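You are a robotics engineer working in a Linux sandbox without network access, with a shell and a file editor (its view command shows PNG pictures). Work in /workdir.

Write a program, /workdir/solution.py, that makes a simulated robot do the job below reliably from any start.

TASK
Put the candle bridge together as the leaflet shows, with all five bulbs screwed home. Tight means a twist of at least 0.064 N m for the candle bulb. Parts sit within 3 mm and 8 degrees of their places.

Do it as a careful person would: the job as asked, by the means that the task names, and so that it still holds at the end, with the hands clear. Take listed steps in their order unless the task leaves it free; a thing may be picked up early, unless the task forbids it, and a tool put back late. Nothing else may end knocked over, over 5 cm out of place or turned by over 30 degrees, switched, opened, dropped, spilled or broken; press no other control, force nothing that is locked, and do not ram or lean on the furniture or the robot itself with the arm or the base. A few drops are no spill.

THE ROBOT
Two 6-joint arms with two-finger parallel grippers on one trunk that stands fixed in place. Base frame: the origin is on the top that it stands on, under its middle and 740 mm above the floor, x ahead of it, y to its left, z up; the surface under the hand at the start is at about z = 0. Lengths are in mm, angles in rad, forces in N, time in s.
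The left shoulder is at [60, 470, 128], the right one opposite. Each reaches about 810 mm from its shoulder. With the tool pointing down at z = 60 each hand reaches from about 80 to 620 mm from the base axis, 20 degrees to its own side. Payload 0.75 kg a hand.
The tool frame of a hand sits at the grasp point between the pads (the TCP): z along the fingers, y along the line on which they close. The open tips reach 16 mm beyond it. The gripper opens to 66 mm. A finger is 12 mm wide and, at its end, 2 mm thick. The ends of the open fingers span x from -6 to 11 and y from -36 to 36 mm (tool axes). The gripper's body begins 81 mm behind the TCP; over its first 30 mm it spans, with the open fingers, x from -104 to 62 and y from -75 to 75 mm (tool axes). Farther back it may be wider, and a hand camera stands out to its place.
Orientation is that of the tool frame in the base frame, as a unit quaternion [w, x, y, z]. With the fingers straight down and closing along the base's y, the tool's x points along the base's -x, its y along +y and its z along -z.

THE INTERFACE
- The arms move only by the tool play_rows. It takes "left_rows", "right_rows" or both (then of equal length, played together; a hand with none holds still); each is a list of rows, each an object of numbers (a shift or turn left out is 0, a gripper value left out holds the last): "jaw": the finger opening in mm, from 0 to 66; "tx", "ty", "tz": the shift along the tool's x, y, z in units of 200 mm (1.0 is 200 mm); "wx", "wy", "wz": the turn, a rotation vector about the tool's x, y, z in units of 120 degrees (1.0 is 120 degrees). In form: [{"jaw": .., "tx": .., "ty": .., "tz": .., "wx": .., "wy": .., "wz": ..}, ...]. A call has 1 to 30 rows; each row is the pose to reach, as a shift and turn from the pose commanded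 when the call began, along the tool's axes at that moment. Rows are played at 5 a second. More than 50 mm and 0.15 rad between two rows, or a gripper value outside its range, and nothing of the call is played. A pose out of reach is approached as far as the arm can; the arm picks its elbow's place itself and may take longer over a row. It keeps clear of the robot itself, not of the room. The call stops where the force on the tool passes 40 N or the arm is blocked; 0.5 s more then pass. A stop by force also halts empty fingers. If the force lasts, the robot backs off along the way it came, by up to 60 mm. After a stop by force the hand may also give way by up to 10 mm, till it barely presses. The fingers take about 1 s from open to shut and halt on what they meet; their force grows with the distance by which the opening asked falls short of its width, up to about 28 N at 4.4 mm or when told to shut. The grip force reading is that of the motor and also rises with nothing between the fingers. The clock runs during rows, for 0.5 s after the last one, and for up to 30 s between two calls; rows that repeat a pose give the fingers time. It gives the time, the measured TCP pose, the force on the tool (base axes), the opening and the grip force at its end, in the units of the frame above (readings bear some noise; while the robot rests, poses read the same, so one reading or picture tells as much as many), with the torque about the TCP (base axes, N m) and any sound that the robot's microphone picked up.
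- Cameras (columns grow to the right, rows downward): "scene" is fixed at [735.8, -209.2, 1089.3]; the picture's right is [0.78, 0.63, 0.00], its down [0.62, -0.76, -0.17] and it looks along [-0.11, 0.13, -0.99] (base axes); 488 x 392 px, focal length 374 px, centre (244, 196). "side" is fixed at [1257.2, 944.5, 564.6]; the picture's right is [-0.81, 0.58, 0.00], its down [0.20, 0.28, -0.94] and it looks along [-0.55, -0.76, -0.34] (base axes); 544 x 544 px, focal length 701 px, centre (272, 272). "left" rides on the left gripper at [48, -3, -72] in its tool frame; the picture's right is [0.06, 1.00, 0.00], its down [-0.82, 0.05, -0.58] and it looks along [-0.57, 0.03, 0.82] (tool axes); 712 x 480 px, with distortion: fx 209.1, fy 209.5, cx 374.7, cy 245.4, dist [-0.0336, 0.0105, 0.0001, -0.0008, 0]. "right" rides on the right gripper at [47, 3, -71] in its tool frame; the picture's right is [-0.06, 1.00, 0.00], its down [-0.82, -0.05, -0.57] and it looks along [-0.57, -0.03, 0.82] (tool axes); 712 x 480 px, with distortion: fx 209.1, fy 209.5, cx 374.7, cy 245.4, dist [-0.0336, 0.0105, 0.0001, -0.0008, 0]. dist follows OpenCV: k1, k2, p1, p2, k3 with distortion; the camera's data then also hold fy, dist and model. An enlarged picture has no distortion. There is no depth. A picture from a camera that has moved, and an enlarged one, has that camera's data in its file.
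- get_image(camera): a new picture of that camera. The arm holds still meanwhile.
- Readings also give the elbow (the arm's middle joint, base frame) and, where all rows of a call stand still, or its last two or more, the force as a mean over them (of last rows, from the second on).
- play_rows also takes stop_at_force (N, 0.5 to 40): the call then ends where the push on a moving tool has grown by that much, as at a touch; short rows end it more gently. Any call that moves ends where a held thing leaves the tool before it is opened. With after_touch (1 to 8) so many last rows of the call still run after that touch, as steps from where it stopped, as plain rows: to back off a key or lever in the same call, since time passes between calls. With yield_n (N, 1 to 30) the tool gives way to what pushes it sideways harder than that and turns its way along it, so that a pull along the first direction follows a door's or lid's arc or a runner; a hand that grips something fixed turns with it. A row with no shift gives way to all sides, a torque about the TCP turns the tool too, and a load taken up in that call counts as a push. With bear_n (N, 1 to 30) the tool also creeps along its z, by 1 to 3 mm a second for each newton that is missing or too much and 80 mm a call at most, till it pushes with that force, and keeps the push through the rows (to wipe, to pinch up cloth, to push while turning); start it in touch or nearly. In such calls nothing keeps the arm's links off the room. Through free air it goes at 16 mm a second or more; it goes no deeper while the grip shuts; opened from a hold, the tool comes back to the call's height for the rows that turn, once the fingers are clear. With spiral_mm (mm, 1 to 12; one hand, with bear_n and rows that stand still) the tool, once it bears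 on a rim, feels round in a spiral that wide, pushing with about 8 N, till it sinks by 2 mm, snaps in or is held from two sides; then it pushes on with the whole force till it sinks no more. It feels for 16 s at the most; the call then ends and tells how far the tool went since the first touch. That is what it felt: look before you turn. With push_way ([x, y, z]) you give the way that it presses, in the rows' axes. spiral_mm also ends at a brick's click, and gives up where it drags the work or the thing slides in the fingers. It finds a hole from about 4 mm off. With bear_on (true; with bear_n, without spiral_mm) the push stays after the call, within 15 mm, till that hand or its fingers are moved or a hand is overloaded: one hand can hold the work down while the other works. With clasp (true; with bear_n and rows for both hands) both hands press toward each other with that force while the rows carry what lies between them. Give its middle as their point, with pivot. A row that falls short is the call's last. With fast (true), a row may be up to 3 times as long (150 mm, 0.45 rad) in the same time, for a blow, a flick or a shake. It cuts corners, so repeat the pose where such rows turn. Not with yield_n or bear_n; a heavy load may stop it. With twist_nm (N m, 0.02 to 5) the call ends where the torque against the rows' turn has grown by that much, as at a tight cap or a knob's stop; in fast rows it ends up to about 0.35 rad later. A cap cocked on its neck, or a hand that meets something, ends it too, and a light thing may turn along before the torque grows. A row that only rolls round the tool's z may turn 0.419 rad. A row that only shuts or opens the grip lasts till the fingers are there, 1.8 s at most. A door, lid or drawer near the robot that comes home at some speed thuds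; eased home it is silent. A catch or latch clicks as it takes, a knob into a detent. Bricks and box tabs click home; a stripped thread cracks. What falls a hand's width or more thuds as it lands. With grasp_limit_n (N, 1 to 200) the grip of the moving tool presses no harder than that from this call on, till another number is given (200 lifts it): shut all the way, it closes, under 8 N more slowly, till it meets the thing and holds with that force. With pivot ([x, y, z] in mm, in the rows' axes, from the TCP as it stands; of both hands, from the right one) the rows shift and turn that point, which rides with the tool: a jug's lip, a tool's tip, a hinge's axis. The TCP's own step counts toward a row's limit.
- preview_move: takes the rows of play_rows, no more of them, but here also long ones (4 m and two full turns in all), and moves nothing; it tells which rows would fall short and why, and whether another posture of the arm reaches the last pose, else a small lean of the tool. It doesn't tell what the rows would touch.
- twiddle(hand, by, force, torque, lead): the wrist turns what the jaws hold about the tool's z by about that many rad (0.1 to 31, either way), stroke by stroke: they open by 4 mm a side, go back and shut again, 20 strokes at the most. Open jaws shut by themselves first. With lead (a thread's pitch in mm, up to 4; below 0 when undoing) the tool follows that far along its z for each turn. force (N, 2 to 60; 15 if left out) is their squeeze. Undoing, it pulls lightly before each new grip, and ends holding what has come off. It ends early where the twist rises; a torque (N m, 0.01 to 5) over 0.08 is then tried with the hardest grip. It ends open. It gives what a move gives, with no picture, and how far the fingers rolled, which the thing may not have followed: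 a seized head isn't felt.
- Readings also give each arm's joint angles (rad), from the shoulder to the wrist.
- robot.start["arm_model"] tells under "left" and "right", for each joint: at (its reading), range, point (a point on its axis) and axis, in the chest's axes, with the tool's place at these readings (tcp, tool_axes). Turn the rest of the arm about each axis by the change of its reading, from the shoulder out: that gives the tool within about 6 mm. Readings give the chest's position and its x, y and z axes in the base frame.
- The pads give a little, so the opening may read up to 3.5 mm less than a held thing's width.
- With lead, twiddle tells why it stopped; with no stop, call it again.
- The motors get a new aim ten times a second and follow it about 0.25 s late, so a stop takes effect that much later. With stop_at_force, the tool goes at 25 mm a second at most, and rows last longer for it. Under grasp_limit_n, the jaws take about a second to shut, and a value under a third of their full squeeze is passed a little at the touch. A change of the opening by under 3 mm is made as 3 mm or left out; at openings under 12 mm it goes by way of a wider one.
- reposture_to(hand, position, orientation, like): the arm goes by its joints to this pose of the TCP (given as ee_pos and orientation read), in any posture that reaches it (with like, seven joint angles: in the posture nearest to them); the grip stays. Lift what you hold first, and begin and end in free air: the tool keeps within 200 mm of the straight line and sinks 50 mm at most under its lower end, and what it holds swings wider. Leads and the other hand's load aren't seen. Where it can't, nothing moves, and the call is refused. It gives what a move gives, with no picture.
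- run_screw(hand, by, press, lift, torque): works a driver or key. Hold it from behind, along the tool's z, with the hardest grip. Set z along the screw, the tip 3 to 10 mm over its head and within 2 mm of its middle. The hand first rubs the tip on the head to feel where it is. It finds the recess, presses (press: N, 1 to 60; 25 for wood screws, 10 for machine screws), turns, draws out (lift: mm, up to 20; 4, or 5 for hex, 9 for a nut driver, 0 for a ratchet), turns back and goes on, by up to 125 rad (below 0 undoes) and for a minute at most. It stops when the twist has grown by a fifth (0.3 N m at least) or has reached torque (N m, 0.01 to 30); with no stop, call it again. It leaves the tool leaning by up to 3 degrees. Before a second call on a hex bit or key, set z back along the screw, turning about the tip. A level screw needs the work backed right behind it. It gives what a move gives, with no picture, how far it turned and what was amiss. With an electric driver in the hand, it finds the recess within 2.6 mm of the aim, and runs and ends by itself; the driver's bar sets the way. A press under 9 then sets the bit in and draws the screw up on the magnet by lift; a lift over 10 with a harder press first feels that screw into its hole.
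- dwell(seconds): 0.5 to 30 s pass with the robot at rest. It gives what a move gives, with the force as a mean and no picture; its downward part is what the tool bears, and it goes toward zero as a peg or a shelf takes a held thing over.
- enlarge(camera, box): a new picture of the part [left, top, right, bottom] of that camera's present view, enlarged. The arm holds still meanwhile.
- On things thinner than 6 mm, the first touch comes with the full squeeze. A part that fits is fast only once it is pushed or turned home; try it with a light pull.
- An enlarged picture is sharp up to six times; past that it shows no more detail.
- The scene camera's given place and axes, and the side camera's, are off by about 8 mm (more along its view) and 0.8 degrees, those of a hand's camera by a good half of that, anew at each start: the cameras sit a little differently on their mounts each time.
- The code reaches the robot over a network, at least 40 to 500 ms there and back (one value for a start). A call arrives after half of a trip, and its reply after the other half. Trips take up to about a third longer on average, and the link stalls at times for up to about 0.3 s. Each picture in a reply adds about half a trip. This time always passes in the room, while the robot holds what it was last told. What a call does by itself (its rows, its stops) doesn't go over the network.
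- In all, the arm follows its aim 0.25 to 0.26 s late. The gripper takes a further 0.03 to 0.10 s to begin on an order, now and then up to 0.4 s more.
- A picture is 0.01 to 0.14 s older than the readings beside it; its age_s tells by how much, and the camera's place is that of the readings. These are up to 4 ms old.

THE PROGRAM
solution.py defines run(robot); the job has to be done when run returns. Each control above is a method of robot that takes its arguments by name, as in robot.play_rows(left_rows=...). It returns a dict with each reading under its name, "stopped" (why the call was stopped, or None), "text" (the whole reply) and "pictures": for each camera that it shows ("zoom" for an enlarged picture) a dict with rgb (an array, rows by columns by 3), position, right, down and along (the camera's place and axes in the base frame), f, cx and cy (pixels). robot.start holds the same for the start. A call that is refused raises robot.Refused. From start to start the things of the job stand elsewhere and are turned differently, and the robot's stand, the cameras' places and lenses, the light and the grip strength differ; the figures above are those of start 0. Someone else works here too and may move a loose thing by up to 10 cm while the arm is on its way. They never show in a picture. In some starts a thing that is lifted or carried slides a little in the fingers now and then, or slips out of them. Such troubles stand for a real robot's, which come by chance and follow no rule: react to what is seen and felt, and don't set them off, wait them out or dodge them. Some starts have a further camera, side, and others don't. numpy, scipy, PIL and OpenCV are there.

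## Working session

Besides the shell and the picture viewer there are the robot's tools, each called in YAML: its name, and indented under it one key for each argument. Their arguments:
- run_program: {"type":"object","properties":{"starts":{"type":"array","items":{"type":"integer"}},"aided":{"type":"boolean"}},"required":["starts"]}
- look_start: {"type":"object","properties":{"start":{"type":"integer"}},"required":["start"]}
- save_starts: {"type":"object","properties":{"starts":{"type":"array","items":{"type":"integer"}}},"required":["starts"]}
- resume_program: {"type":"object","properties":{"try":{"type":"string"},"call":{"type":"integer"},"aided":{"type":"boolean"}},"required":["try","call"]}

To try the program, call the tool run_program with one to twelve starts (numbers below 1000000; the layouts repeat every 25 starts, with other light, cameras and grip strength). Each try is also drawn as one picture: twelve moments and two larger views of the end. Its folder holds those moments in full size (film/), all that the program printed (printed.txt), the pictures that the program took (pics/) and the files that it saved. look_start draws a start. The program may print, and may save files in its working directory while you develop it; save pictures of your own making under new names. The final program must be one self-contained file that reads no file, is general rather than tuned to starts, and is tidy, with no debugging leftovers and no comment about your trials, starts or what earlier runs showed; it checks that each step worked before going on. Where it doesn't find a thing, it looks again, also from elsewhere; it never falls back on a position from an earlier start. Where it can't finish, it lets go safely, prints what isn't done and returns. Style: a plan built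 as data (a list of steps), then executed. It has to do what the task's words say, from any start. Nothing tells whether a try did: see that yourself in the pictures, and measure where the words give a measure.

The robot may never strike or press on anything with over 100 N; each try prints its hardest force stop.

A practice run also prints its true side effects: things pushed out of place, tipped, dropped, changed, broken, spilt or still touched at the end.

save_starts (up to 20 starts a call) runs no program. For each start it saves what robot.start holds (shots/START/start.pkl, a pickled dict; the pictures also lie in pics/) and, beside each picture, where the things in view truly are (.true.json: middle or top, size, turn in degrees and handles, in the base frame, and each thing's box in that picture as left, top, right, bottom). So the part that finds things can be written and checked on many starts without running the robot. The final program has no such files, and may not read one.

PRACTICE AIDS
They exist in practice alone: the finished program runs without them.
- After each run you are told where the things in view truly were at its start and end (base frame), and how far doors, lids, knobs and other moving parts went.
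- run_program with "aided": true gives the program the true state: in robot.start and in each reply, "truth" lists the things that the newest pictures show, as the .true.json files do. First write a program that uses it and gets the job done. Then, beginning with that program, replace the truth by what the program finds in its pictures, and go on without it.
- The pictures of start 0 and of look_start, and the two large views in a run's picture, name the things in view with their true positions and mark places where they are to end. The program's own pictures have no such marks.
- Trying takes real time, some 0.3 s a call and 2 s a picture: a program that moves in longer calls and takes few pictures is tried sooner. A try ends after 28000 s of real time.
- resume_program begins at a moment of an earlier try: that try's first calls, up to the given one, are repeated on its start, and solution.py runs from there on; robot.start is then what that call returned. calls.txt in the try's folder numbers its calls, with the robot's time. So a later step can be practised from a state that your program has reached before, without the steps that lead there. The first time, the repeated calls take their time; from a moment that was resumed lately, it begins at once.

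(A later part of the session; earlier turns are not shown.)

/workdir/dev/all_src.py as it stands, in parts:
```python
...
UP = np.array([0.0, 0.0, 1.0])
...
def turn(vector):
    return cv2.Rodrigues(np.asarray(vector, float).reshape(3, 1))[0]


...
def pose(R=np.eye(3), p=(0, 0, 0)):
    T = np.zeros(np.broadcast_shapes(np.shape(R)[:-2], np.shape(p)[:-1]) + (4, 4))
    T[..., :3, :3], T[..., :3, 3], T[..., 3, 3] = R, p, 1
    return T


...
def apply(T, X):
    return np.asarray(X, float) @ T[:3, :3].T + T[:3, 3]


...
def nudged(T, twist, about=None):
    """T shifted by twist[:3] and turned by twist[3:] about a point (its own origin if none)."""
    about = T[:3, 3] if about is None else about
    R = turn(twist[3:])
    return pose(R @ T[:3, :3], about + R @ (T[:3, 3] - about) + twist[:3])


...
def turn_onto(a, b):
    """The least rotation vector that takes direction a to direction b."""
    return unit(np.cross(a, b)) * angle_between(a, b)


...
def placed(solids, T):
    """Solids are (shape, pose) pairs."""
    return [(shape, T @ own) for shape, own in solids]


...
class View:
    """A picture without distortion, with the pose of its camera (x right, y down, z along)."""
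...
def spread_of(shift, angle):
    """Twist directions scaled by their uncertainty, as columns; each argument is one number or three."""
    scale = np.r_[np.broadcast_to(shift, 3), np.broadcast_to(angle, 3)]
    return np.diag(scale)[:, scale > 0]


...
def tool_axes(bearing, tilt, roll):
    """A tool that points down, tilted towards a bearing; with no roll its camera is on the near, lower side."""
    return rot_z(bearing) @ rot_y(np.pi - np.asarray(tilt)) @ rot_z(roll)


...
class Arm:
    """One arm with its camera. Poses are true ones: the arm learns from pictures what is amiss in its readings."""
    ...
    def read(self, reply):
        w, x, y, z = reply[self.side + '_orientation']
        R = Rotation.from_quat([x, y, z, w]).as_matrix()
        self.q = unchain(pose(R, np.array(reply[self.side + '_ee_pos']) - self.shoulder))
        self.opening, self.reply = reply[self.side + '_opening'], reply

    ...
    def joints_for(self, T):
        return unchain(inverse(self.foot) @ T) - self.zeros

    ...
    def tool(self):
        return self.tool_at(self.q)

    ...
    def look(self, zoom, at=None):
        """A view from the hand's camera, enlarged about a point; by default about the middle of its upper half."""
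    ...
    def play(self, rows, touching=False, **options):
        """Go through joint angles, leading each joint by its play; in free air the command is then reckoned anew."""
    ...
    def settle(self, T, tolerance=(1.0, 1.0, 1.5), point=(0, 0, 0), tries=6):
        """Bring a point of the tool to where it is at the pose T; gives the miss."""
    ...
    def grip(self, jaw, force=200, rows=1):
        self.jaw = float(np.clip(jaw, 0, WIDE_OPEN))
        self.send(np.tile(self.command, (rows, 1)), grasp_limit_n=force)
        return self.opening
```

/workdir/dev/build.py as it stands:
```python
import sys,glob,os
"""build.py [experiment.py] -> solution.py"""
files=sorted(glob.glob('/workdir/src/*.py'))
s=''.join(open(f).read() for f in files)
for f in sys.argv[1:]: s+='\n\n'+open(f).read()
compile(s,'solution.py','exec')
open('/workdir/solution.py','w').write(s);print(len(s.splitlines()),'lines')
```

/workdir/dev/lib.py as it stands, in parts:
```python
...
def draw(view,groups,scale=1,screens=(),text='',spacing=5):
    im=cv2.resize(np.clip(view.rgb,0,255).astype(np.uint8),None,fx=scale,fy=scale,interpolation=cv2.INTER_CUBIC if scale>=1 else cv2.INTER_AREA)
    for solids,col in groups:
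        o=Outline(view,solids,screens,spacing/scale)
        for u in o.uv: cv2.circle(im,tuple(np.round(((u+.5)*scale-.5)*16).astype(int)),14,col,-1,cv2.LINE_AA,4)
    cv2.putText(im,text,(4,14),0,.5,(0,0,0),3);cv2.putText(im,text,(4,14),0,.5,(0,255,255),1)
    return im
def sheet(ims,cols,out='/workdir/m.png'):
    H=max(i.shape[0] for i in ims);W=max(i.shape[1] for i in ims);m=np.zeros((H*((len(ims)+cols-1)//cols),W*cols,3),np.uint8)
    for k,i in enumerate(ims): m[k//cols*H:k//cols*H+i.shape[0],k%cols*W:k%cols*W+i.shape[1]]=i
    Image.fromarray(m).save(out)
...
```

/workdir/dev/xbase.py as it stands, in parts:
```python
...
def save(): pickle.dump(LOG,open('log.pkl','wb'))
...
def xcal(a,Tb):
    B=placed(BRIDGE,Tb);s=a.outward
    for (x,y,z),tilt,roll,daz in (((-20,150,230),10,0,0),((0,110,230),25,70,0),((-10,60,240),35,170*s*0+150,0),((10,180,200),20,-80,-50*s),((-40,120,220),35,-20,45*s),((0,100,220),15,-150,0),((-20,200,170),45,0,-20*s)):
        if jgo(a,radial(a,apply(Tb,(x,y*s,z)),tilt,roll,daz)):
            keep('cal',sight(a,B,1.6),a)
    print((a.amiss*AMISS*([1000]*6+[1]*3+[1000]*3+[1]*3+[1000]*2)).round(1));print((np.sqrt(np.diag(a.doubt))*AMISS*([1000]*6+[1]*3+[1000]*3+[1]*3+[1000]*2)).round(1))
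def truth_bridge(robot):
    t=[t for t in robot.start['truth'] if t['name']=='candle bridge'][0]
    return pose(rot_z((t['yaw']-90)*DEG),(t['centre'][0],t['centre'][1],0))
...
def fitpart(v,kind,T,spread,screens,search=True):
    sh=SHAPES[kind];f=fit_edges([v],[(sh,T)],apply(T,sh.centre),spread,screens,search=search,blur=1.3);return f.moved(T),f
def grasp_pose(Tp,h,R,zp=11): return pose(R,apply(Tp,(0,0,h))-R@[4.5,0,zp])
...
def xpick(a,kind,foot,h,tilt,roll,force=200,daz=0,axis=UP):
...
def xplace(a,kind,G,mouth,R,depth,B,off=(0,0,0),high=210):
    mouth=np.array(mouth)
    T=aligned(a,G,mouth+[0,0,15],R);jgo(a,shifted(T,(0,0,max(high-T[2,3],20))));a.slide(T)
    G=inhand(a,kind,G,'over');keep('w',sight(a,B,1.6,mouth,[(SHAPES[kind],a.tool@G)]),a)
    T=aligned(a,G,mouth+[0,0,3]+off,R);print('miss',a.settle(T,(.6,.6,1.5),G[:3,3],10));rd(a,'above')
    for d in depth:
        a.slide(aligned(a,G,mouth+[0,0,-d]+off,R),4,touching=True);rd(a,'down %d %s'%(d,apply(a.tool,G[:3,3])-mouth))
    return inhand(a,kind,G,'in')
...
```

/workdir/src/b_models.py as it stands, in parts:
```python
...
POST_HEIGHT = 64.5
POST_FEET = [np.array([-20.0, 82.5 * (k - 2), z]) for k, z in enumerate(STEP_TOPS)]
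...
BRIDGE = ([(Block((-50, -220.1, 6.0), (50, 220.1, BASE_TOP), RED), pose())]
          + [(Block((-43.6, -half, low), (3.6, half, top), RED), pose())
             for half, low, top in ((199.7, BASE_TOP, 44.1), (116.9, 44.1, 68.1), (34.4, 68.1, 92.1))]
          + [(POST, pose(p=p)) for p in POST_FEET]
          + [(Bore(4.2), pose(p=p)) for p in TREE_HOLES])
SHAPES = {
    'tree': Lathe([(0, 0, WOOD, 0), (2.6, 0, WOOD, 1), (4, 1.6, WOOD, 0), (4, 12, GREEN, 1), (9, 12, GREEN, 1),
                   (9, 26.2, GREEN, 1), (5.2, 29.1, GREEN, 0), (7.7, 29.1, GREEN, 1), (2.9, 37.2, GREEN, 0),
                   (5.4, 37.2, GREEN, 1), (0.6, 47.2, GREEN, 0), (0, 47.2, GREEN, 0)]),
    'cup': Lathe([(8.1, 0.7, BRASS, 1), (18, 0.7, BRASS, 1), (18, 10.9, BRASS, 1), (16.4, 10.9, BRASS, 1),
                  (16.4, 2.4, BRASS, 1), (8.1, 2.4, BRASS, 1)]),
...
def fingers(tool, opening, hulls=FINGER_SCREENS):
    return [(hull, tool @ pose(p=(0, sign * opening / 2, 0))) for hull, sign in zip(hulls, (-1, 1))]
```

run_program:
  starts: [0]
  aided: true

```text
start 0: the program ran to its end; ended at 412 s after 153 calls; force stops 0; side effects: none; picture: runs/011_start0/film.png
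truly, at the start (base frame, mm): candle bridge middle [460.0, 0.0, 79.0], turned 90.0 degrees; drip cup middle [662.0, -250.0, 15.0], turned 31.0 degrees; candle sleeve middle [343.0, -444.0, 10.0], turned 150.0 degrees; drip cup middle [584.0, -248.0, 14.0], turned 147.0 degrees; candle sleeve middle [579.0, -375.0, 42.0], turned 90.0 degrees; drip cup middle [515.0, -300.0, 18.0], turned 90.0 degrees; candle sleeve middle [480.0, -230.0, 28.0], turned -3.0 degrees; drip cup middle [423.0, -284.0, 18.0], turned -152.0 degrees; candle sleeve middle [423.0, -350.0, 42.0], turned 176.0 degrees; drip cup middle [309.0, -228.0, 6.0], turned -8.0 degrees; candle sleeve middle [314.0, -366.0, 30.0], turned 178.0 degrees; wooden tree middle [582.0, 207.0, 24.0], turned 65.0 degrees; wooden tree middle [561.0, 294.0, 32.0], turned 88.0 degrees; wooden tree middle [532.0, 209.0, 9.0], turned -2.0 degrees; wooden tree middle [601.0, 244.0, 24.0], turned -101.0 degrees; candle bulb middle [642.0, 209.0, 9.0], turned 1.0 degrees
truly, at the end (base frame, mm): candle bridge middle [460.0, 0.0, 79.0], turned 90.0 degrees; drip cup middle [662.0, -250.0, 15.0], turned 31.0 degrees; candle sleeve middle [343.0, -444.0, 10.0], turned 150.0 degrees; drip cup middle [584.0, -248.0, 14.0], turned 148.0 degrees; candle sleeve middle [579.0, -375.0, 42.0], turned 90.0 degrees; drip cup middle [515.0, -300.0, 18.0], turned 90.0 degrees; candle sleeve middle [480.0, -229.0, 27.0], turned -1.0 degrees; drip cup middle [440.0, -165.0, 51.0], turned -141.0 degrees; candle sleeve middle [440.0, -164.0, 78.0], turned -168.0 degrees; drip cup middle [309.0, -228.0, 6.0], turned -8.0 degrees; candle sleeve middle [314.0, -366.0, 30.0], turned 178.0 degrees; wooden tree middle [582.0, 207.0,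 24.0], turned 65.0 degrees; wooden tree middle [491.0, 125.0, 33.0], turned 107.0 degrees; wooden tree middle [532.0, 209.0, 9.0], turned -2.0 degrees; wooden tree middle [601.0, 244.0, 24.0], turned -101.0 degrees; candle bulb middle [642.0, 209.0, 9.0], turned 1.0 degrees
24 -0.96 -0.84] [0.11 0.07 0.02]
sight right 0.78 792 [-0.71 -0.36 -0.12] [ 0.14 -0.11 -0.05]
sight right 0.76 644 [ 0.21 -0.28 -0.24] [-0.09 -0.1  -0.02]
sight right 0.70 775 [ 0.11 -0.07 -0.15] [-0.01  0.05 -0.  ]
sight right 0.76 730 [0.54 0.29 0.43] [ 0.02  0.09 -0.04]
[  1.3   7.4   7.   -5.2  19.1 -15.5   1.    2.4   0.8   2.   -0.8  -1.2   5.3  -1.1   0.7  -2.2  -7.5]
[1.5 3.2 2.3 1.1 1.  6.  0.1 0.3 0.5 0.5 0.5 5.8 0.9 0.7 0.7 2.  2.2]
cup seen [ 423.27 -284.12   11.47] 0.82
miss [-0.8  -0.95 -0.59]
grip t341 F [-0.1, 1.4, 1.9] Tq [-0.08, 0.09, 0.02] open 33.5 28.3  []
moved by grip [ 0.08  0.23 -0.12]
expected foot [ 5.77  0.29 17.76] [-18.94   0.11 -54.08]
lift t343 F [-0.6, 0.9, -2.8] Tq [-0.01, -0.09, -0.03] open 33.5 27.9  []
lifted inhand 0.78 339 foot [ 6.3   0.98 17.08] axis [-18.92  -0.11 -54.08] sd [0.07 0.03 0.07 0.1  0.1  4.56]
over inhand 0.72 346 foot [ 6.34  0.99 17.03] axis [-19.01  -0.11 -54.05] sd [0.06 0.04 0.07 0.1  0.1  4.56]
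sight right 0.79 549 [-1.14 -0.6  -0.51] [ 0.13 -0.39  0.01]
miss [-0.2  -0.44 -0.08]
above t362 F [4.2, 3.6, -0.1] Tq [-0.13, 0.03, 0.08] open 33.5 28.4  []
down 3 [ 0.66  0.63 -1.62] t363 F [-0.6, -0.4, 4.4] Tq [-0.13, 0.07, -0.07] open 33.5 27.8  []
down 10 [ -0.2    0.37 -10.3 ] t365 F [-0.7, -0.7, 3.1] Tq [-0.09, 0.04, -0.02] open 33.5 28.4  []
in inhand 0.74 342 foot [ 6.44  1.01 17.2 ] axis [-19.06  -0.09 -54.04] sd [0.06 0.04 0.07 0.1  0.09 4.56]
sleeve seen [ 423.08 -350.15   11.98] 0.76
miss [-0.79 -0.21 -0.6 ]
grip t385 F [-3.4, -2.3, -0.6] Tq [0.0, -0.07, 0.02] open 20.5 28.5  []
moved by grip [ 0.12 -0.13  0.1 ]
expected foot [31.34  0.3  50.19] [-33.11  -0.18 -46.76]
lift t387 F [0.1, 0.0, -3.9] Tq [0.02, -0.08, 0.01] open 20.5 28.2  []
lifted inhand 0.78 162 foot [32.12  0.74 50.35] axis [-33.47   0.25 -46.51] sd [0.17 0.05 0.14 0.08 0.21 4.56]
over inhand 0.83 154 foot [32.16  0.78 50.34] axis [-33.51   0.22 -46.48] sd [0.15 0.11 0.14 0.13 0.17 4.56]
sight right 0.79 857 [-0.09  0.12  0.4 ] [-0.1   0.05 -0.07]
miss [ 0.19 -0.24 -1.16]
above t399 F [4.0, 2.0, -1.3] Tq [0.01, -0.04, 0.0] open 20.2 28.3  []
down 3 [ 1.19  0.88 -0.37] t400 F [0.5, 0.3, 1.9] Tq [-0.03, 0.09, -0.05] open 20.2 28.1  []
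down 10 [ 0.51  1.01 -9.25] t402 F [-0.3, 0.2, 3.0] Tq [-0.15, 0.13, -0.01] open 20.2 28.0  []
down 40 [  0.77   0.82 -40.27] t405 F [-0.6, 0.1, 3.2] Tq [-0.05, 0.06, -0.01] open 20.2 27.7  []
in inhand 0.81 149 foot [33.26  1.06 49.38] axis [-34.82  -0.1  -45.51] sd [0.16 0.11 0.15 0.21 0.21 4.56]
```

```bash
cd /workdir; sed -n 10,75p runs/011_start0/printed.txt | cut -c1-260; grep -n twiddle runs/011_start0/calls.txt | cut -c1-400; cd dev; cat > vlog.py <<'EOF'
from lib import *
L=pickle.load(open(sys.argv[1]+'/log.pkl','rb'));ims=[]
for e in L:
    if e['tag'] in sys.argv[2].split(','):
        v=View(e['pic'],e['T']);g=[([(SHAPES[e['kind']],e['part'])],(0,255,255))] if 'part' in e else []
        ims.append(draw(v,g,.55,fingers(e['tool'],e['opening']),e['tag'],7))
sheet(ims,5)
EOF
python3 vlog.py ../runs/011_start0 pre,lifted,in,after,tw
```

```text
tree seen [561.34 294.92   8.04] 0.71
miss [ 0.12 -0.04 -0.48]
grip t63 F [-2.1, 2.0, -0.5] Tq [-0.01, -0.1, 0.08] open 16.2 27.8  []
moved by grip [ 0.   -0.29  0.2 ]
expected foot [ 4.54  0.22 31.73] [  0.44  -0.   -57.3 ]
lift t65 F [-0.7, 0.2, -3.1] Tq [-0.05, -0.07, 0.03] open 16.2 28.0  []
lifted inhand 0.73 121 foot [ 4.06  0.54 32.12] axis [  0.67   0.45 -57.29] sd [0.09 0.05 0.21 0.18 0.2  4.56]
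LIMIT [-0.68  0.91  0.2   0.04  2.06 -0.65]
over inhand 0.79 121 foot [ 4.08  0.64 31.9 ] axis [  0.82   0.29 -57.29] sd [0.09 0.04 0.2  0.2  0.19 4.56]
sight left 0.66 368 [-0.35 -0.26  0.3 ] [ 0.09 -0.07  0.03]
miss [-0.06 -0.43  0.86]
above t78 F [-7.9, 6.5, -1.0] Tq [-0.11, -0.04, 0.07] open 16.2 27.5  []
down 2 [ 0.51 -0.77 -0.23] t79 F [1.4, -1.0, 1.6] Tq [0.1, 0.02, -0.07] open 16.2 28.4  []
down 6 [ 0.32  0.34 -8.04] t81 F [3.2, -1.6, 2.0] Tq [0.0, 0.11, 0.07] open 16.2 28.2  []
down 12 [  0.32  -0.63 -11.14] t82 F [0.1, 0.0, 1.4] Tq [0.12, 0.08, 0.05] open 16.2 28.0  []
in inhand 0.70 121 foot [ 4.17  0.53 31.94] axis [  0.85   0.37 -57.29] sd [0.09 0.04 0.21 0.2  0.2  4.56]
bulb seen [531.24 365.66  11.27] 0.82
miss [ 0.02  0.09 -0.39]
grip t104 F [1.3, 0.3, 3.9] Tq [-0.06, 0.02, 0.05] open 16.7 13.7  []
moved by grip [-0.01  0.01 -0.31]
expected foot [ 4.49 -0.08 27.3 ] [ -0.03  -0.09 -57.3 ]
lift t106 F [0.6, -0.7, -4.1] Tq [-0.03, -0.07, 0.06] open 16.7 13.4  []
lifted inhand 0.82 96 foot [ 4.76  0.71 28.63] axis [ -0.61  -0.04 -57.3 ] sd [0.12 0.04 0.22 0.13 0.25 4.56]
over inhand 0.72 97 foot [ 4.74  0.71 28.77] axis [ -0.71  -0.04 -57.3 ] sd [0.12 0.08 0.24 0.17 0.25 4.56]
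sight left 0.80 357 [ 0.47 -0.22  0.53] [ 0.03  0.19 -0.07]
miss [-0.18 -0.4  -0.69]
above t116 F [7.6, -6.2, 1.1] Tq [0.04, 0.06, -0.04] open 16.7 13.5  []
down 2 [-0.5  -0.09 -4.26] t118 F [-0.9, 0.2, 0.5] Tq [0.1, -0.03, -0.02] open 16.7 13.8  []
down 6 [-0.5  -0.09 -4.26] t119 F [-2.2, 0.8, 2.3] Tq [0.17, 0.16, -0.08] open 16.5 13.6  []
down 9 [-0.3  -0.21 -4.39] t121 F [2.6, -1.9, 10.7] Tq [0.15, 0.22, -0.07] open 16.5 13.4  []
in inhand 0.73 95 foot [ 5.25  0.7  28.64] axis [ -1.99   0.01 -57.27] sd [0.12 0.08 0.24 0.18 0.26 4.56]

tw t173 F [-4.6, 5.3, -1.8] Tq [-0.07, -0.03, 0.04] open 46.7 0.0  []
[439.26 165.3  128.5 ]

tw t218 F [-1.0, 1.4, 0.4] Tq [0.01, 0.08, 0.12] open 46.7 0.2  []
[439.27 164.43 123.99]

tw t242 F [1.7, -2.0, 0.7] Tq [0.07, 0.01, 0.07] open 26.7 0.1  []
[439.09 163.92 123.35]

tw t271 F [2.1, -2.0, 1.1] Tq [0.02, 0.09, -0.07] open 26.7 0.0  []
[439.39 163.62 123.63]
sight right 0.74 542 [ 1.16 -1.71 -2.7 ] [-1.72  0.71  0.97]
sight right 0.77 736 [2.26 1.75 0.44] [-0.22 -0.05 -0.09]
sight right 0.77 628 [ 0.24 -0.96 -0.84] [0.11 0.07 0.02]
sight right 0.78 792 [-0.71 -0.36 -0.12] [ 0.14 -0.11 -0.05]
sight right 0.76 644 [ 0.21 -0.28 -0.24] [-0.09 -0.1  -0.02]
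sight right 0.70 775 [ 0.11 -0.07 -0.15] [-0.01  0.05 -0.  ]
sight right 0.76 730 [0.54 0.29 0.43] [ 0.02  0.09 -0.04]
[  1.3   7.4   7.   -5.2  19.1 -15.5   1.    2.4   0.8   2.   -0.8  -1.2   5.3  -1.1   0.7  -2.2  -7.5]
[1.5 3.2 2.3 1.1 1.  6.  0.1 0.3 0.5 0.5 0.5 5.8 0.9 0.7 0.7 2.  2.2]
cup seen [ 423.27 -284.12   11.47] 0.82
miss [-0.8  -0.95 -0.59]
grip t341 F [-0.1, 1.4, 1.9] Tq [-0.08, 0.09, 0.02] open 33.5 28.3  []
moved by grip [ 0.08  0.23 -0.12]
expected foot [ 5.77  0.29 17.76] [-18.94   0.11 -54.08]
lift t343 F [-0.6, 0.9, -2.8] Tq [-0.01, -0.09, -0.03] open 33.5 27.9  []
lifted inhand 0.78 339 foot [ 6.3   0.98 17.08] axis [-18.92  -0.11 -54.08] sd [0.07 0.03 0.07 0.1  0.1  4.56]
over inhand 0.72 346 foot [ 6.34  0.99 17.03] axis [-19.01  -0.11 -54.05] sd [0.06 0.04 0.07 0.1  0.1  4.56]
sight right 0.79 549 [-1.14 -0.6  -0.51] [ 0.13 -0.39  0.01]
miss [-0.2  -0.44 -0.08]
above t362 F [4.2, 3.6, -0.1] Tq [-0.13, 0.03, 0.08] open 33.5 28.4  []
down 3 [ 0.66  0.63 -1.62] t363 F [-0.6, -0.4, 4.4] Tq [-0.13, 0.07, -0.07] open 33.5 27.8  []
down 10 [ -0.2    0.37 -10.3 ] t365 F [-0.7, -0.7, 3.1] Tq [-0.09, 0.04, -0.02] open 33.5 28.4  []
in inhand 0.74 342 foot [ 6.44  1.01 17.2 ] axis [-19.06  -0.09 -54.04] sd [0.06 0.04 0.07 0.1  0.09 4.56]
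67:67 172.8 s twiddle
69:69 218.1 s twiddle
71:71 242.0 s twiddle
73:73 271.1 s twiddle
```

View /workdir/m.png

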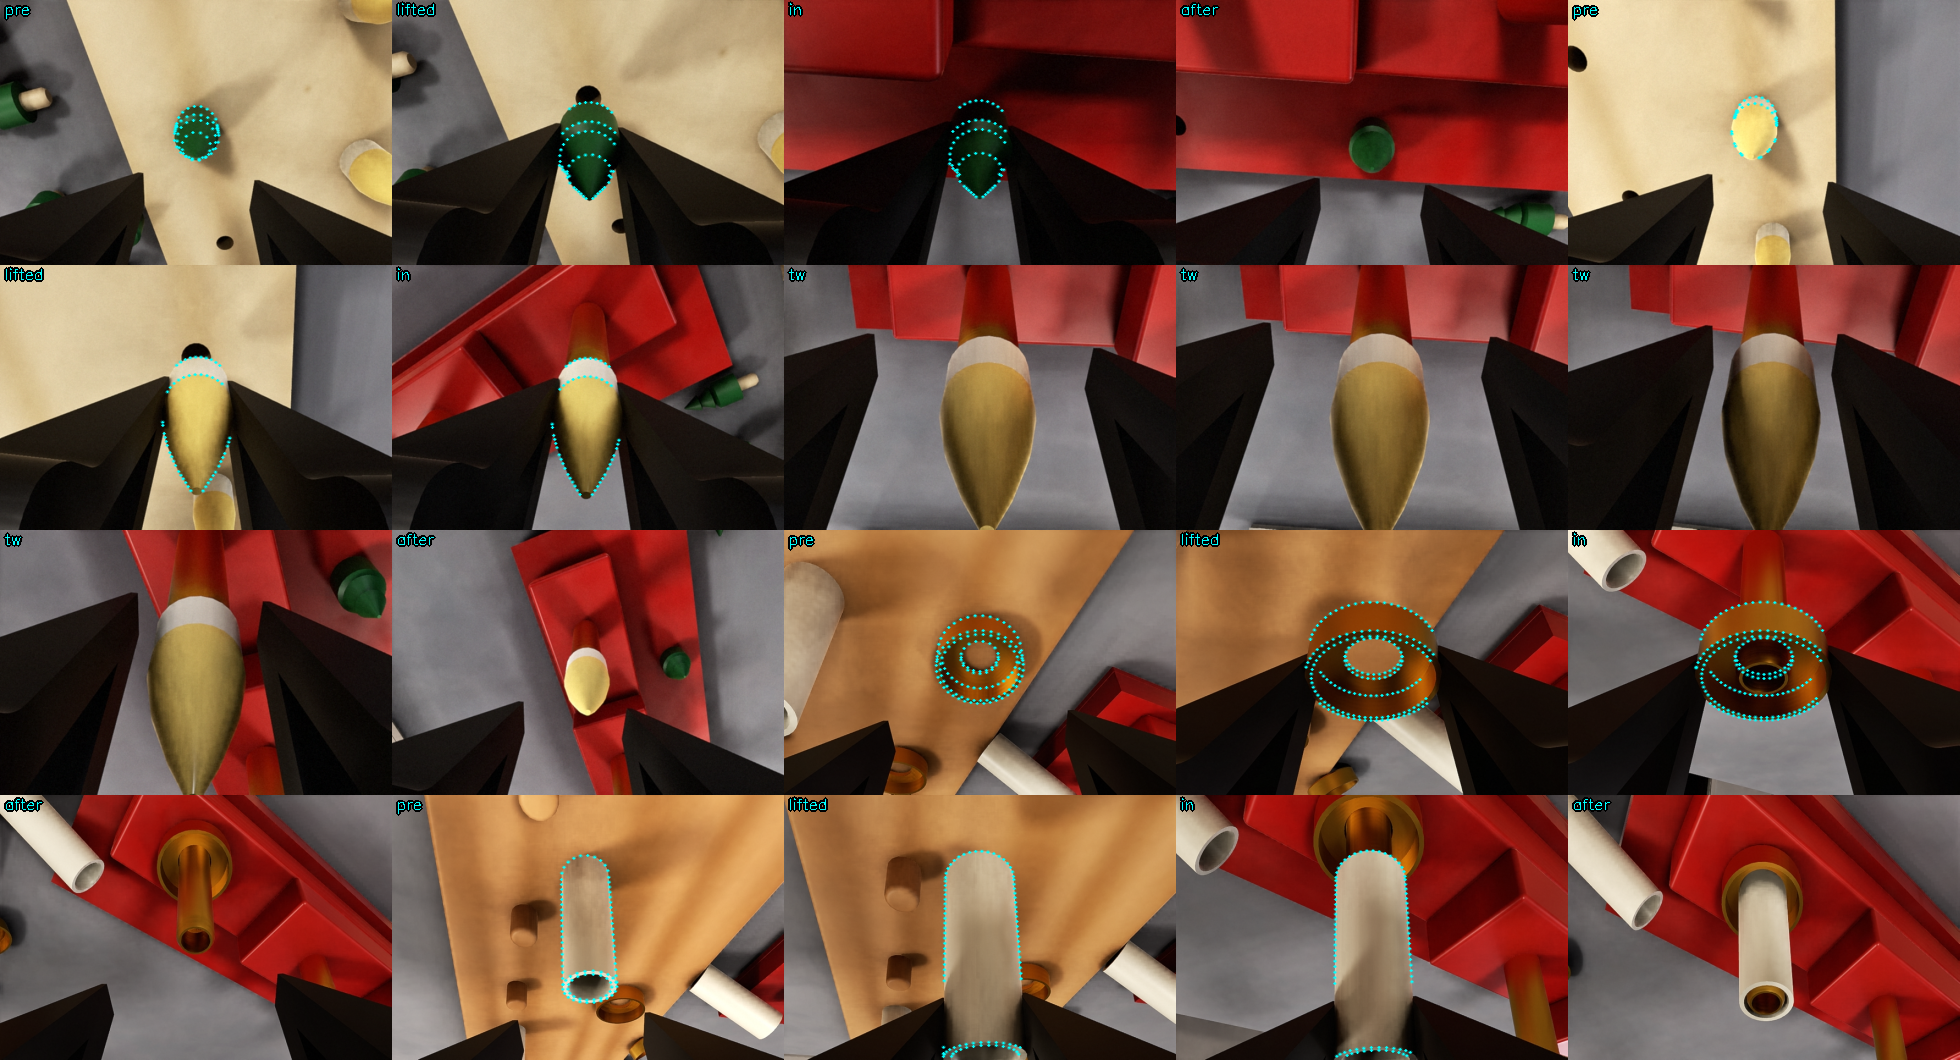

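```bash
cd /workdir/dev; cat > v4.py <<'EOF'
from lib import *
exec(open('xbase.py').read())
L=pickle.load(open(sys.argv[1]+'/log.pkl','rb'))
for e in L:
    if e['tag'] in('tw',):
        v=View(e['pic'],e['T']);T,f=fitpart(v,'bulb',pose(p=(440,165,102)),spread_of((1,1,4),.02),fingers(e['tool'],e['opening']));print(T[:3,3],T[:3,2]*57,f.found,np.sqrt(np.diag(f.cov))[:3])
EOF
python3 v4.py ../runs/011_start0; ls ../runs/011_start0; sed -n 60,75p ../runs/011_start0/calls.txt
```

```text
[440.1  165.05 102.5 ] [-1.32 -0.07 56.98] 0.7927001116031771 [0.06 0.01 0.1 ]
[439.74 165.19 101.33] [-1.32 -0.02 56.98] 0.7853981962996734 [0.06 0.01 0.08]
[439.73 165.29 101.44] [-0.62 -0.11 57.  ] 0.7074517517917095 [0.06 0.01 0.09]
[439.63 165.54 100.63] [-0.16 -0.8  56.99] 0.730184576665171 [0.02 0.06 0.09]
calls.txt
film
film.png
log.pkl
pics
printed.txt
solution.py
60 114.3 s enlarge
61 114.9 s enlarge
62 116.5 s play_rows
63 118.0 s play_rows
64 119.1 s play_rows
65 120.6 s play_rows
66 121.0 s enlarge
67 172.8 s twiddle
68 173.2 s enlarge
69 218.1 s twiddle
70 218.5 s enlarge
71 242.0 s twiddle
72 242.4 s enlarge
73 271.1 s twiddle
74 271.6 s enlarge
75 273.8 s play_rows
```

```bash
cd /workdir/dev; cat >> xbase.py <<'EOF'
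def ckpt(robot,name,**things):
    arms=[a for a in things.values() if isinstance(a,Arm)]
    for a in arms: a.robot=None
    pickle.dump(things,open(name+'.pkl','wb'))
    for a in arms: a.robot=robot
    print('CKPT',name,'t',arms[0].reply['t'])
def extra(r):
    return [l for l in r['text'].split('\n') if not any(l.startswith(k) for k in('t:','left_','right_','chest','left joints','right joints'))]
def strokes(a,top,n,force,span=2.4,parts=3,press=1.0,hh=18):
    for k in range(n):
        a.grip(30)
        q=a.q.copy();q[5]=-span/2;a.play(np.linspace(a.q,q,int(abs(a.q[5]-q[5])/.14)+2)[1:])
        v=a.look(4,top+[0,0,15]);Tp,f=fitpart(v,'bulb',pose(p=top-[0,0,7]),spread_of((.5,.5,4),.015),fingers(a.tool,a.opening))
        print('stroke',k,'force',force,'depth',Tp[:3,3]-top,'tilt',Tp[:2,2]*57,'%.2f'%f.found)
        T=grasp_pose(pose(p=np.r_[top[:2],Tp[2,3]]),hh,turn(turn_onto(a.tool[:3,2],-UP))@a.tool[:3,:3]);a.settle(T)
        a.grip(0,force);T0=a.tool
        for j in range(parts):
            P=np.array([nudged(T0,np.r_[0,0,-press-.3*s,0,0,-s],top) for s in np.linspace(j*span/parts,(j+1)*span/parts,8)[1:]])
            a.play(a.joints_for(P),touching=True);r=a.reply
            print('    lag5 %.1f'%((a.q-a.command)[5]*1000),'Tq',r['left_torque'],'F',r['left_force'],r['left_opening'],r['left_gripper_force'],(a.tool[:3,3]-P[-1][:3,3]).round(1),extra(r))
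EOF
cat > x3.py <<'EOF'
def run(robot):
    L,R=Arm(robot,'left'),Arm(robot,'right');Tb=truth_bridge(robot);B=placed(BRIDGE,Tb)
    try:
        xcal(L,Tb)
        G=xpick(L,'bulb',np.array([531.3,365.7,10]),17,0,0,15)
        top=apply(Tb,POST_FEET[4]+[0,0,POST_HEIGHT]);G=xplace(L,'bulb',G,top,tool_axes(-.6,0,0),(2,6),B)
        L.grip(0,15);ckpt(robot,'c1',L=L,top=top,G=G)
        strokes(L,top,9,8)
        L.grip(30);ckpt(robot,'c2',L=L,top=top,G=G)
    finally: save()
EOF
python3 build.py xbase.py x3.py
```

```text
864 lines
```

run_program:
  starts: [0]
  aided: true

```text
start 0: the program crashed; ended at 67 s after 34 calls; force stops 0; side effects: bulb is still touched; picture: runs/012_start0/film.png
truly, at the start (base frame, mm): candle bridge middle [460.0, 0.0, 79.0], turned 90.0 degrees; drip cup middle [662.0, -250.0, 15.0], turned 31.0 degrees; candle sleeve middle [343.0, -444.0, 10.0], turned 150.0 degrees; drip cup middle [584.0, -248.0, 14.0], turned 147.0 degrees; candle sleeve middle [579.0, -375.0, 42.0], turned 90.0 degrees; drip cup middle [515.0, -300.0, 18.0], turned 90.0 degrees; candle sleeve middle [480.0, -230.0, 28.0], turned -3.0 degrees; drip cup middle [423.0, -284.0, 18.0], turned -152.0 degrees; candle sleeve middle [423.0, -350.0, 42.0], turned 176.0 degrees; drip cup middle [309.0, -228.0, 6.0], turned -8.0 degrees; candle sleeve middle [314.0, -366.0, 30.0], turned 178.0 degrees; wooden tree middle [582.0, 207.0, 24.0], turned 65.0 degrees; wooden tree middle [561.0, 294.0, 32.0], turned 88.0 degrees; wooden tree middle [532.0, 209.0, 9.0], turned -2.0 degrees; wooden tree middle [601.0, 244.0, 24.0], turned -101.0 degrees; candle bulb middle [642.0, 209.0, 9.0], turned 1.0 degrees
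truly, at the end (base frame, mm): candle bridge middle [460.0, 0.0, 79.0], turned 90.0 degrees; drip cup middle [662.0, -250.0, 15.0], turned 31.0 degrees; candle sleeve middle [343.0, -444.0, 10.0], turned 150.0 degrees; drip cup middle [584.0, -248.0, 14.0], turned 147.0 degrees; candle sleeve middle [579.0, -375.0, 42.0], turned 90.0 degrees; drip cup middle [515.0, -300.0, 18.0], turned 90.0 degrees; candle sleeve middle [480.0, -229.0, 28.0], turned -4.0 degrees; drip cup middle [423.0, -284.0, 18.0], turned -152.0 degrees; candle sleeve middle [423.0, -350.0, 42.0], turned 176.0 degrees; drip cup middle [309.0, -228.0, 6.0], turned -8.0 degrees; candle sleeve middle [314.0, -366.0, 30.0], turned 178.0 degrees; wooden tree middle [582.0, 207.0, 24.0], turned 65.0 degrees; wooden tree middle [561.0, 295.0, 32.0], turned 88.0 degrees; wooden tree middle [532.0, 209.0, 9.0], turned -2.0 degrees; wooden tree middle [601.0, 244.0, 24.0], turned -101.0 degrees; candle bulb middle [642.0, 209.0, 9.0], turned 1.0 degrees
sight left 0.74 622 [-1.   -0.28  2.06] [-2.61  1.5   1.88]
sight left 0.77 634 [-0.48  1.54 -1.64] [ 0.03  0.22 -0.16]
sight left 0.75 500 [-2.04 -1.98  0.29] [ 0.4  -0.16  0.18]
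sight left 0.78 682 [-0.65 -0.36 -0.88] [-0.09 -0.19  0.01]
sight left 0.74 469 [-0.63 -0.14 -0.52] [-0.1  -0.46  0.06]
sight left 0.77 578 [-0.53 -0.03 -0.51] [ 0.06 -0.09  0.02]
sight left 0.76 690 [0.34 0.03 1.28] [0.18 0.01 0.01]
[ 12.8   6.2  -0.9 -40.4  -8.6 -25.4   0.9   0.1  -2.2   7.8  -7.6  -1.5  -1.8   1.5  -0.4  -1.1  -3.9]
[1.5 3.1 2.2 1.  1.1 6.  0.2 0.3 0.5 0.5 0.5 5.8 0.8 0.8 0.8 1.9 2.2]
bulb seen [531.24 365.63  10.94] 0.82
miss [ 0.66 -0.53  0.43]
grip t48 F [2.0, -0.5, 5.0] Tq [-0.03, 0.07, 0.04] open 16.7 12.7  []
moved by grip [ 0.3   0.22 -0.6 ]
expected foot [ 5.53  0.01 27.84] [ -0.08   0.1  -57.3 ]
lift t50 F [-1.5, 0.7, -2.8] Tq [-0.02, -0.05, -0.03] open 16.7 13.1  []
lifted inhand 0.81 98 foot [ 5.87  0.58 28.83] axis [ -0.56   0.08 -57.3 ] sd [0.12 0.04 0.22 0.13 0.25 4.56]
over inhand 0.74 97 foot [ 5.87  0.59 29.  ] axis [ -0.7    0.06 -57.3 ] sd [0.12 0.08 0.24 0.16 0.24 4.56]
sight left 0.79 373 [ 0.45 -0.38  0.84] [0.05 0.22 0.  ]
miss [-0.12  0.24  1.  ]
above t61 F [3.3, -2.7, -0.1] Tq [-0.05, 0.02, 0.04] open 16.7 12.9  []
down 2 [ 1.28 -0.34  1.21] t63 F [0.3, 0.2, 0.9] Tq [0.0, -0.05, 0.0] open 16.7 13.1  []
down 6 [ 0.32 -0.52 -4.87] t65 F [2.2, -0.8, 4.0] Tq [0.02, 0.11, -0.06] open 16.7 13.6  []
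in inhand 0.73 98 foot [ 6.32  0.63 28.75] axis [ -1.59   0.02 -57.28] sd [0.11 0.08 0.24 0.17 0.25 4.56]
Traceback (most recent call last):
  File "solution.py", line 861, in run
    L.grip(0,15);ckpt(robot,'c1',L=L,top=top,G=G)
                 ~~~~^^^^^^^^^^^^^^^^^^^^^^^^^^^^
  File "solution.py", line 836, in ckpt
    pickle.dump(things,open(name+'.pkl','wb'))
    ~~~~~~~~~~~^^^^^^^^^^^^^^^^^^^^^^^^^^^^^^^
_pickle.PicklingError: Can't pickle <class '<run_path>.Arm'>: import of module '<run_path>' failed
```

```bash
cd /workdir; sed -n '/^down 6/,$p' runs/012_start0/printed.txt | cut -c1-200; tail -3 runs/012_start0/calls.txt
```

```text
down 6 [ 0.32 -0.52 -4.87] t65 F [2.2, -0.8, 4.0] Tq [0.02, 0.11, -0.06] open 16.7 13.6  []
in inhand 0.73 98 foot [ 6.32  0.63 28.75] axis [ -1.59   0.02 -57.28] sd [0.11 0.08 0.24 0.17 0.25 4.56]
Traceback (most recent call last):
  File "solution.py", line 861, in run
    L.grip(0,15);ckpt(robot,'c1',L=L,top=top,G=G)
                 ~~~~^^^^^^^^^^^^^^^^^^^^^^^^^^^^
  File "solution.py", line 836, in ckpt
    pickle.dump(things,open(name+'.pkl','wb'))
    ~~~~~~~~~~~^^^^^^^^^^^^^^^^^^^^^^^^^^^^^^^
_pickle.PicklingError: Can't pickle <class '<run_path>.Arm'>: import of module '<run_path>' failed
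32 64.7 s play_rows
33 65.1 s enlarge
34 66.3 s play_rows
```

```bash
cd /workdir/dev; cat >> xbase.py <<'EOF'
import sys,types
def register():
    m=types.ModuleType('sol');sys.modules['sol']=m
    for k,c in list(globals().items()):
        if isinstance(c,type) and c.__module__ in(__name__,'builtins','__main__') and k[0].isupper(): c.__module__='sol';setattr(m,k,c)
register()
def restore(robot,path):
    d=pickle.load(open(path,'rb'))
    for a in d.values():
        if isinstance(a,Arm): a.robot=robot
    return d
EOF
python3 build.py xbase.py x3.py
```

```text
875 lines
```

run_program:
  starts: [0]
  aided: true

```text
start 0: the program ran to its end; ended at 252 s after 140 calls; force stops 0; side effects: none; picture: runs/013_start0/film.png
truly, at the start (base frame, mm): candle bridge middle [460.0, 0.0, 79.0], turned 90.0 degrees; drip cup middle [662.0, -250.0, 15.0], turned 31.0 degrees; candle sleeve middle [343.0, -444.0, 10.0], turned 150.0 degrees; drip cup middle [584.0, -248.0, 14.0], turned 147.0 degrees; candle sleeve middle [579.0, -375.0, 42.0], turned 90.0 degrees; drip cup middle [515.0, -300.0, 18.0], turned 90.0 degrees; candle sleeve middle [480.0, -230.0, 28.0], turned -3.0 degrees; drip cup middle [423.0, -284.0, 18.0], turned -152.0 degrees; candle sleeve middle [423.0, -350.0, 42.0], turned 176.0 degrees; drip cup middle [309.0, -228.0, 6.0], turned -8.0 degrees; candle sleeve middle [314.0, -366.0, 30.0], turned 178.0 degrees; wooden tree middle [582.0, 207.0, 24.0], turned 65.0 degrees; wooden tree middle [561.0, 294.0, 32.0], turned 88.0 degrees; wooden tree middle [532.0, 209.0, 9.0], turned -2.0 degrees; wooden tree middle [601.0, 244.0, 24.0], turned -101.0 degrees; candle bulb middle [642.0, 209.0, 9.0], turned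 1.0 degrees
truly, at the end (base frame, mm): candle bridge middle [460.0, 0.0, 79.0], turned 90.0 degrees; drip cup middle [662.0, -250.0, 15.0], turned 31.0 degrees; candle sleeve middle [343.0, -444.0, 10.0], turned 150.0 degrees; drip cup middle [584.0, -248.0, 14.0], turned 148.0 degrees; candle sleeve middle [579.0, -375.0, 42.0], turned 90.0 degrees; drip cup middle [515.0, -300.0, 18.0], turned 90.0 degrees; candle sleeve middle [480.0, -229.0, 27.0], turned 0.0 degrees; drip cup middle [423.0, -284.0, 18.0], turned -152.0 degrees; candle sleeve middle [423.0, -350.0, 42.0], turned 176.0 degrees; drip cup middle [309.0, -228.0, 6.0], turned -8.0 degrees; candle sleeve middle [314.0, -366.0, 30.0], turned 178.0 degrees; wooden tree middle [582.0, 207.0, 24.0], turned 65.0 degrees; wooden tree middle [561.0, 294.0, 32.0], turned 88.0 degrees; wooden tree middle [532.0, 209.0, 9.0], turned -2.0 degrees; wooden tree middle [601.0, 244.0, 24.0], turned -101.0 degrees; candle bulb middle [642.0, 209.0, 9.0], turned 1.0 degrees
.02, -0.04, 0.07] F [-6.4, 5.8, -1.1] 17.0 7.6 [ 0.6 -0.3  1.1] []
    lag5 -10.9 Tq [-0.04, 0.1, 0.11] F [8.4, -5.9, 2.7] 17.0 7.8 [ 0.8 -1.   1. ] []
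    lag5 -12.8 Tq [-0.1, 0.07, 0.08] F [6.4, -4.4, 0.8] 17.0 7.9 [ 0.4 -1.5  0.9] []
stroke 2 force 8 depth [-0.41 -0.31 -4.92] tilt [0.45 0.19] 0.83
    lag5 -10.9 Tq [0.06, 0.01, 0.08] F [-4.1, 3.3, -0.5] 17.3 6.1 [0.6 0.  0.8] []
    lag5 -14.8 Tq [-0.03, -0.07, 0.07] F [5.7, -4.2, -1.6] 17.3 5.8 [ 0.8 -0.7  1. ] []
    lag5 -15.5 Tq [-0.11, -0.02, 0.1] F [3.3, -2.9, -0.3] 17.3 6.2 [ 0.6 -1.5  1. ] []
stroke 3 force 8 depth [-0.44 -0.42 -5.72] tilt [0.47 0.28] 0.82
    lag5 -5.2 Tq [-0.06, -0.01, 0.06] F [-7.6, 5.4, -0.3] 17.0 7.9 [ 0.6 -0.4  1.1] []
    lag5 -4.5 Tq [-0.02, 0.2, 0.08] F [5.7, -5.0, 0.6] 17.0 8.1 [ 0.8 -1.1  0.9] []
    lag5 -3.9 Tq [-0.05, -0.03, 0.08] F [2.8, -2.7, 0.1] 17.0 8.0 [ 0.1 -1.9  1.3] []
stroke 4 force 8 depth [-0.26 -0.49 -6.76] tilt [0.61 0.39] 0.82
    lag5 -4.5 Tq [0.01, -0.17, 0.09] F [-3.5, 3.2, -0.1] 17.0 7.2 [ 0.1 -0.   1.1] []
    lag5 -9.9 Tq [-0.04, 0.09, 0.09] F [7.3, -6.6, 0.5] 17.0 7.4 [ 0.3 -0.7  1. ] []
    lag5 -12.5 Tq [-0.15, -0.09, 0.03] F [4.1, -4.5, 0.5] 17.0 7.9 [-0.5 -1.4  1. ] []
stroke 5 force 8 depth [-1.17 -0.58 -6.99] tilt [0.41 0.22] 0.83
    lag5 -11.8 Tq [-0.11, 0.01, 0.1] F [-2.7, 2.7, 0.8] 17.0 5.1 [-0.2 -0.7  1. ] []
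    lag5 -10.4 Tq [-0.1, 0.01, 0.07] F [8.0, -5.9, 1.3] 17.0 7.8 [-0.6 -1.4  1.1] []
    lag5 -7.1 Tq [0.02, 0.15, 0.07] F [7.5, -6.6, 1.7] 17.0 7.8 [-1.4 -1.4  0.9] []
stroke 6 force 8 depth [-1.51 -0.58 -7.66] tilt [0.48 0.28] 0.82
    lag5 -5.2 Tq [0.1, 0.05, 0.1] F [0.6, -0.4, 1.5] 17.0 7.0 [-0.2 -0.7  0.8] []
    lag5 -10.1 Tq [0.01, 0.1, 0.09] F [6.1, -5.8, 2.5] 17.0 7.1 [-0.4 -1.6  1.1] []
    lag5 -5.0 Tq [0.03, 0.09, 0.09] F [7.4, -5.7, 1.5] 17.0 6.7 [-1.  -1.7  1. ] []
stroke 7 force 8 depth [-1.46 -0.25 -8.51] tilt [0.4  0.19] 0.83
    lag5 -11.3 Tq [-0.04, 0.04, 0.12] F [-3.4, 4.5, -0.2] 17.3 5.7 [ 0.4 -0.9  1.1] []
    lag5 -8.8 Tq [-0.02, 0.1, 0.1] F [7.3, -6.6, 1.5] 17.3 6.0 [-0.5 -1.6  1. ] []
    lag5 -9.7 Tq [-0.02, -0.01, 0.11] F [3.9, -5.1, 0.2] 17.3 6.1 [-1.7 -3.   0.9] []
stroke 8 force 8 depth [-1.29 -0.55 -9.54] tilt [0.72 0.44] 0.80
    lag5 -10.6 Tq [-0.05, 0.07, 0.18] F [-5.2, 3.0, -1.1] 17.3 5.9 [ 0.1 -0.8  1. ] []
    lag5 -9.8 Tq [-0.06, -0.07, 0.16] F [4.1, -4.6, -0.7] 17.3 5.3 [-0.5 -1.4  1.4] []
    lag5 -11.3 Tq [0.04, 0.05, 0.16] F [5.9, -6.3, 1.7] 17.3 5.4 [-1.4 -1.6  0.5] []
CKPT c2 t 251.8
```

```bash
cd /workdir; sed -n '/^down 6/,$p' runs/013_start0/printed.txt | cut -c1-200; tail -1 runs/013_start0/calls.txt
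```

```text
down 6 [ 0.41 -0.26 -3.66] t78 F [5.0, -4.6, 0.8] Tq [-0.01, 0.11, -0.03] open 16.7 13.8  []
in inhand 0.72 92 foot [ 2.79  0.63 29.95] axis [ -0.29   0.1  -57.3 ] sd [0.13 0.09 0.25 0.18 0.26 4.56]
CKPT c1 t 80.0
stroke 0 force 8 depth [-0.18 -0.39 -3.72] tilt [0.49 0.27] 0.81
    lag5 -6.9 Tq [0.07, 0.01, 0.08] F [-4.2, 2.4, -0.4] 17.3 5.9 [ 0.7 -0.1  1. ] []
    lag5 -13.4 Tq [-0.15, 0.04, 0.07] F [6.1, -6.3, 1.9] 17.3 6.2 [ 0.6 -1.1  0.8] []
    lag5 -9.4 Tq [0.01, 0.08, 0.06] F [6.0, -4.7, 3.0] 17.3 5.9 [ 0.4 -1.3  1. ] []
stroke 1 force 8 depth [-0.55 -0.5  -4.32] tilt [0.43 0.21] 0.83
    lag5 -9.7 Tq [0.02, -0.04, 0.07] F [-6.4, 5.8, -1.1] 17.0 7.6 [ 0.6 -0.3  1.1] []
    lag5 -10.9 Tq [-0.04, 0.1, 0.11] F [8.4, -5.9, 2.7] 17.0 7.8 [ 0.8 -1.   1. ] []
    lag5 -12.8 Tq [-0.1, 0.07, 0.08] F [6.4, -4.4, 0.8] 17.0 7.9 [ 0.4 -1.5  0.9] []
stroke 2 force 8 depth [-0.41 -0.31 -4.92] tilt [0.45 0.19] 0.83
    lag5 -10.9 Tq [0.06, 0.01, 0.08] F [-4.1, 3.3, -0.5] 17.3 6.1 [0.6 0.  0.8] []
    lag5 -14.8 Tq [-0.03, -0.07, 0.07] F [5.7, -4.2, -1.6] 17.3 5.8 [ 0.8 -0.7  1. ] []
    lag5 -15.5 Tq [-0.11, -0.02, 0.1] F [3.3, -2.9, -0.3] 17.3 6.2 [ 0.6 -1.5  1. ] []
stroke 3 force 8 depth [-0.44 -0.42 -5.72] tilt [0.47 0.28] 0.82
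    lag5 -5.2 Tq [-0.06, -0.01, 0.06] F [-7.6, 5.4, -0.3] 17.0 7.9 [ 0.6 -0.4  1.1] []
    lag5 -4.5 Tq [-0.02, 0.2, 0.08] F [5.7, -5.0, 0.6] 17.0 8.1 [ 0.8 -1.1  0.9] []
    lag5 -3.9 Tq [-0.05, -0.03, 0.08] F [2.8, -2.7, 0.1] 17.0 8.0 [ 0.1 -1.9  1.3] []
stroke 4 force 8 depth [-0.26 -0.49 -6.76] tilt [0.61 0.39] 0.82
    lag5 -4.5 Tq [0.01, -0.17, 0.09] F [-3.5, 3.2, -0.1] 17.0 7.2 [ 0.1 -0.   1.1] []
    lag5 -9.9 Tq [-0.04, 0.09, 0.09] F [7.3, -6.6, 0.5] 17.0 7.4 [ 0.3 -0.7  1. ] []
    lag5 -12.5 Tq [-0.15, -0.09, 0.03] F [4.1, -4.5, 0.5] 17.0 7.9 [-0.5 -1.4  1. ] []
stroke 5 force 8 depth [-1.17 -0.58 -6.99] tilt [0.41 0.22] 0.83
    lag5 -11.8 Tq [-0.11, 0.01, 0.1] F [-2.7, 2.7, 0.8] 17.0 5.1 [-0.2 -0.7  1. ] []
    lag5 -10.4 Tq [-0.1, 0.01, 0.07] F [8.0, -5.9, 1.3] 17.0 7.8 [-0.6 -1.4  1.1] []
    lag5 -7.1 Tq [0.02, 0.15, 0.07] F [7.5, -6.6, 1.7] 17.0 7.8 [-1.4 -1.4  0.9] []
stroke 6 force 8 depth [-1.51 -0.58 -7.66] tilt [0.48 0.28] 0.82
    lag5 -5.2 Tq [0.1, 0.05, 0.1] F [0.6, -0.4, 1.5] 17.0 7.0 [-0.2 -0.7  0.8] []
    lag5 -10.1 Tq [0.01, 0.1, 0.09] F [6.1, -5.8, 2.5] 17.0 7.1 [-0.4 -1.6  1.1] []
    lag5 -5.0 Tq [0.03, 0.09, 0.09] F [7.4, -5.7, 1.5] 17.0 6.7 [-1.  -1.7  1. ] []
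stroke 7 force 8 depth [-1.46 -0.25 -8.51] tilt [0.4  0.19] 0.83
    lag5 -11.3 Tq [-0.04, 0.04, 0.12] F [-3.4, 4.5, -0.2] 17.3 5.7 [ 0.4 -0.9  1.1] []
    lag5 -8.8 Tq [-0.02, 0.1, 0.1] F [7.3, -6.6, 1.5] 17.3 6.0 [-0.5 -1.6  1. ] []
    lag5 -9.7 Tq [-0.02, -0.01, 0.11] F [3.9, -5.1, 0.2] 17.3 6.1 [-1.7 -3.   0.9] []
stroke 8 force 8 depth [-1.29 -0.55 -9.54] tilt [0.72 0.44] 0.80
    lag5 -10.6 Tq [-0.05, 0.07, 0.18] F [-5.2, 3.0, -1.1] 17.3 5.9 [ 0.1 -0.8  1. ] []
    lag5 -9.8 Tq [-0.06, -0.07, 0.16] F [4.1, -4.6, -0.7] 17.3 5.3 [-0.5 -1.4  1.4] []
    lag5 -11.3 Tq [0.04, 0.05, 0.16] F [5.9, -6.3, 1.7] 17.3 5.4 [-1.4 -1.6  0.5] []
CKPT c2 t 251.8
140 251.8 s play_rows
```

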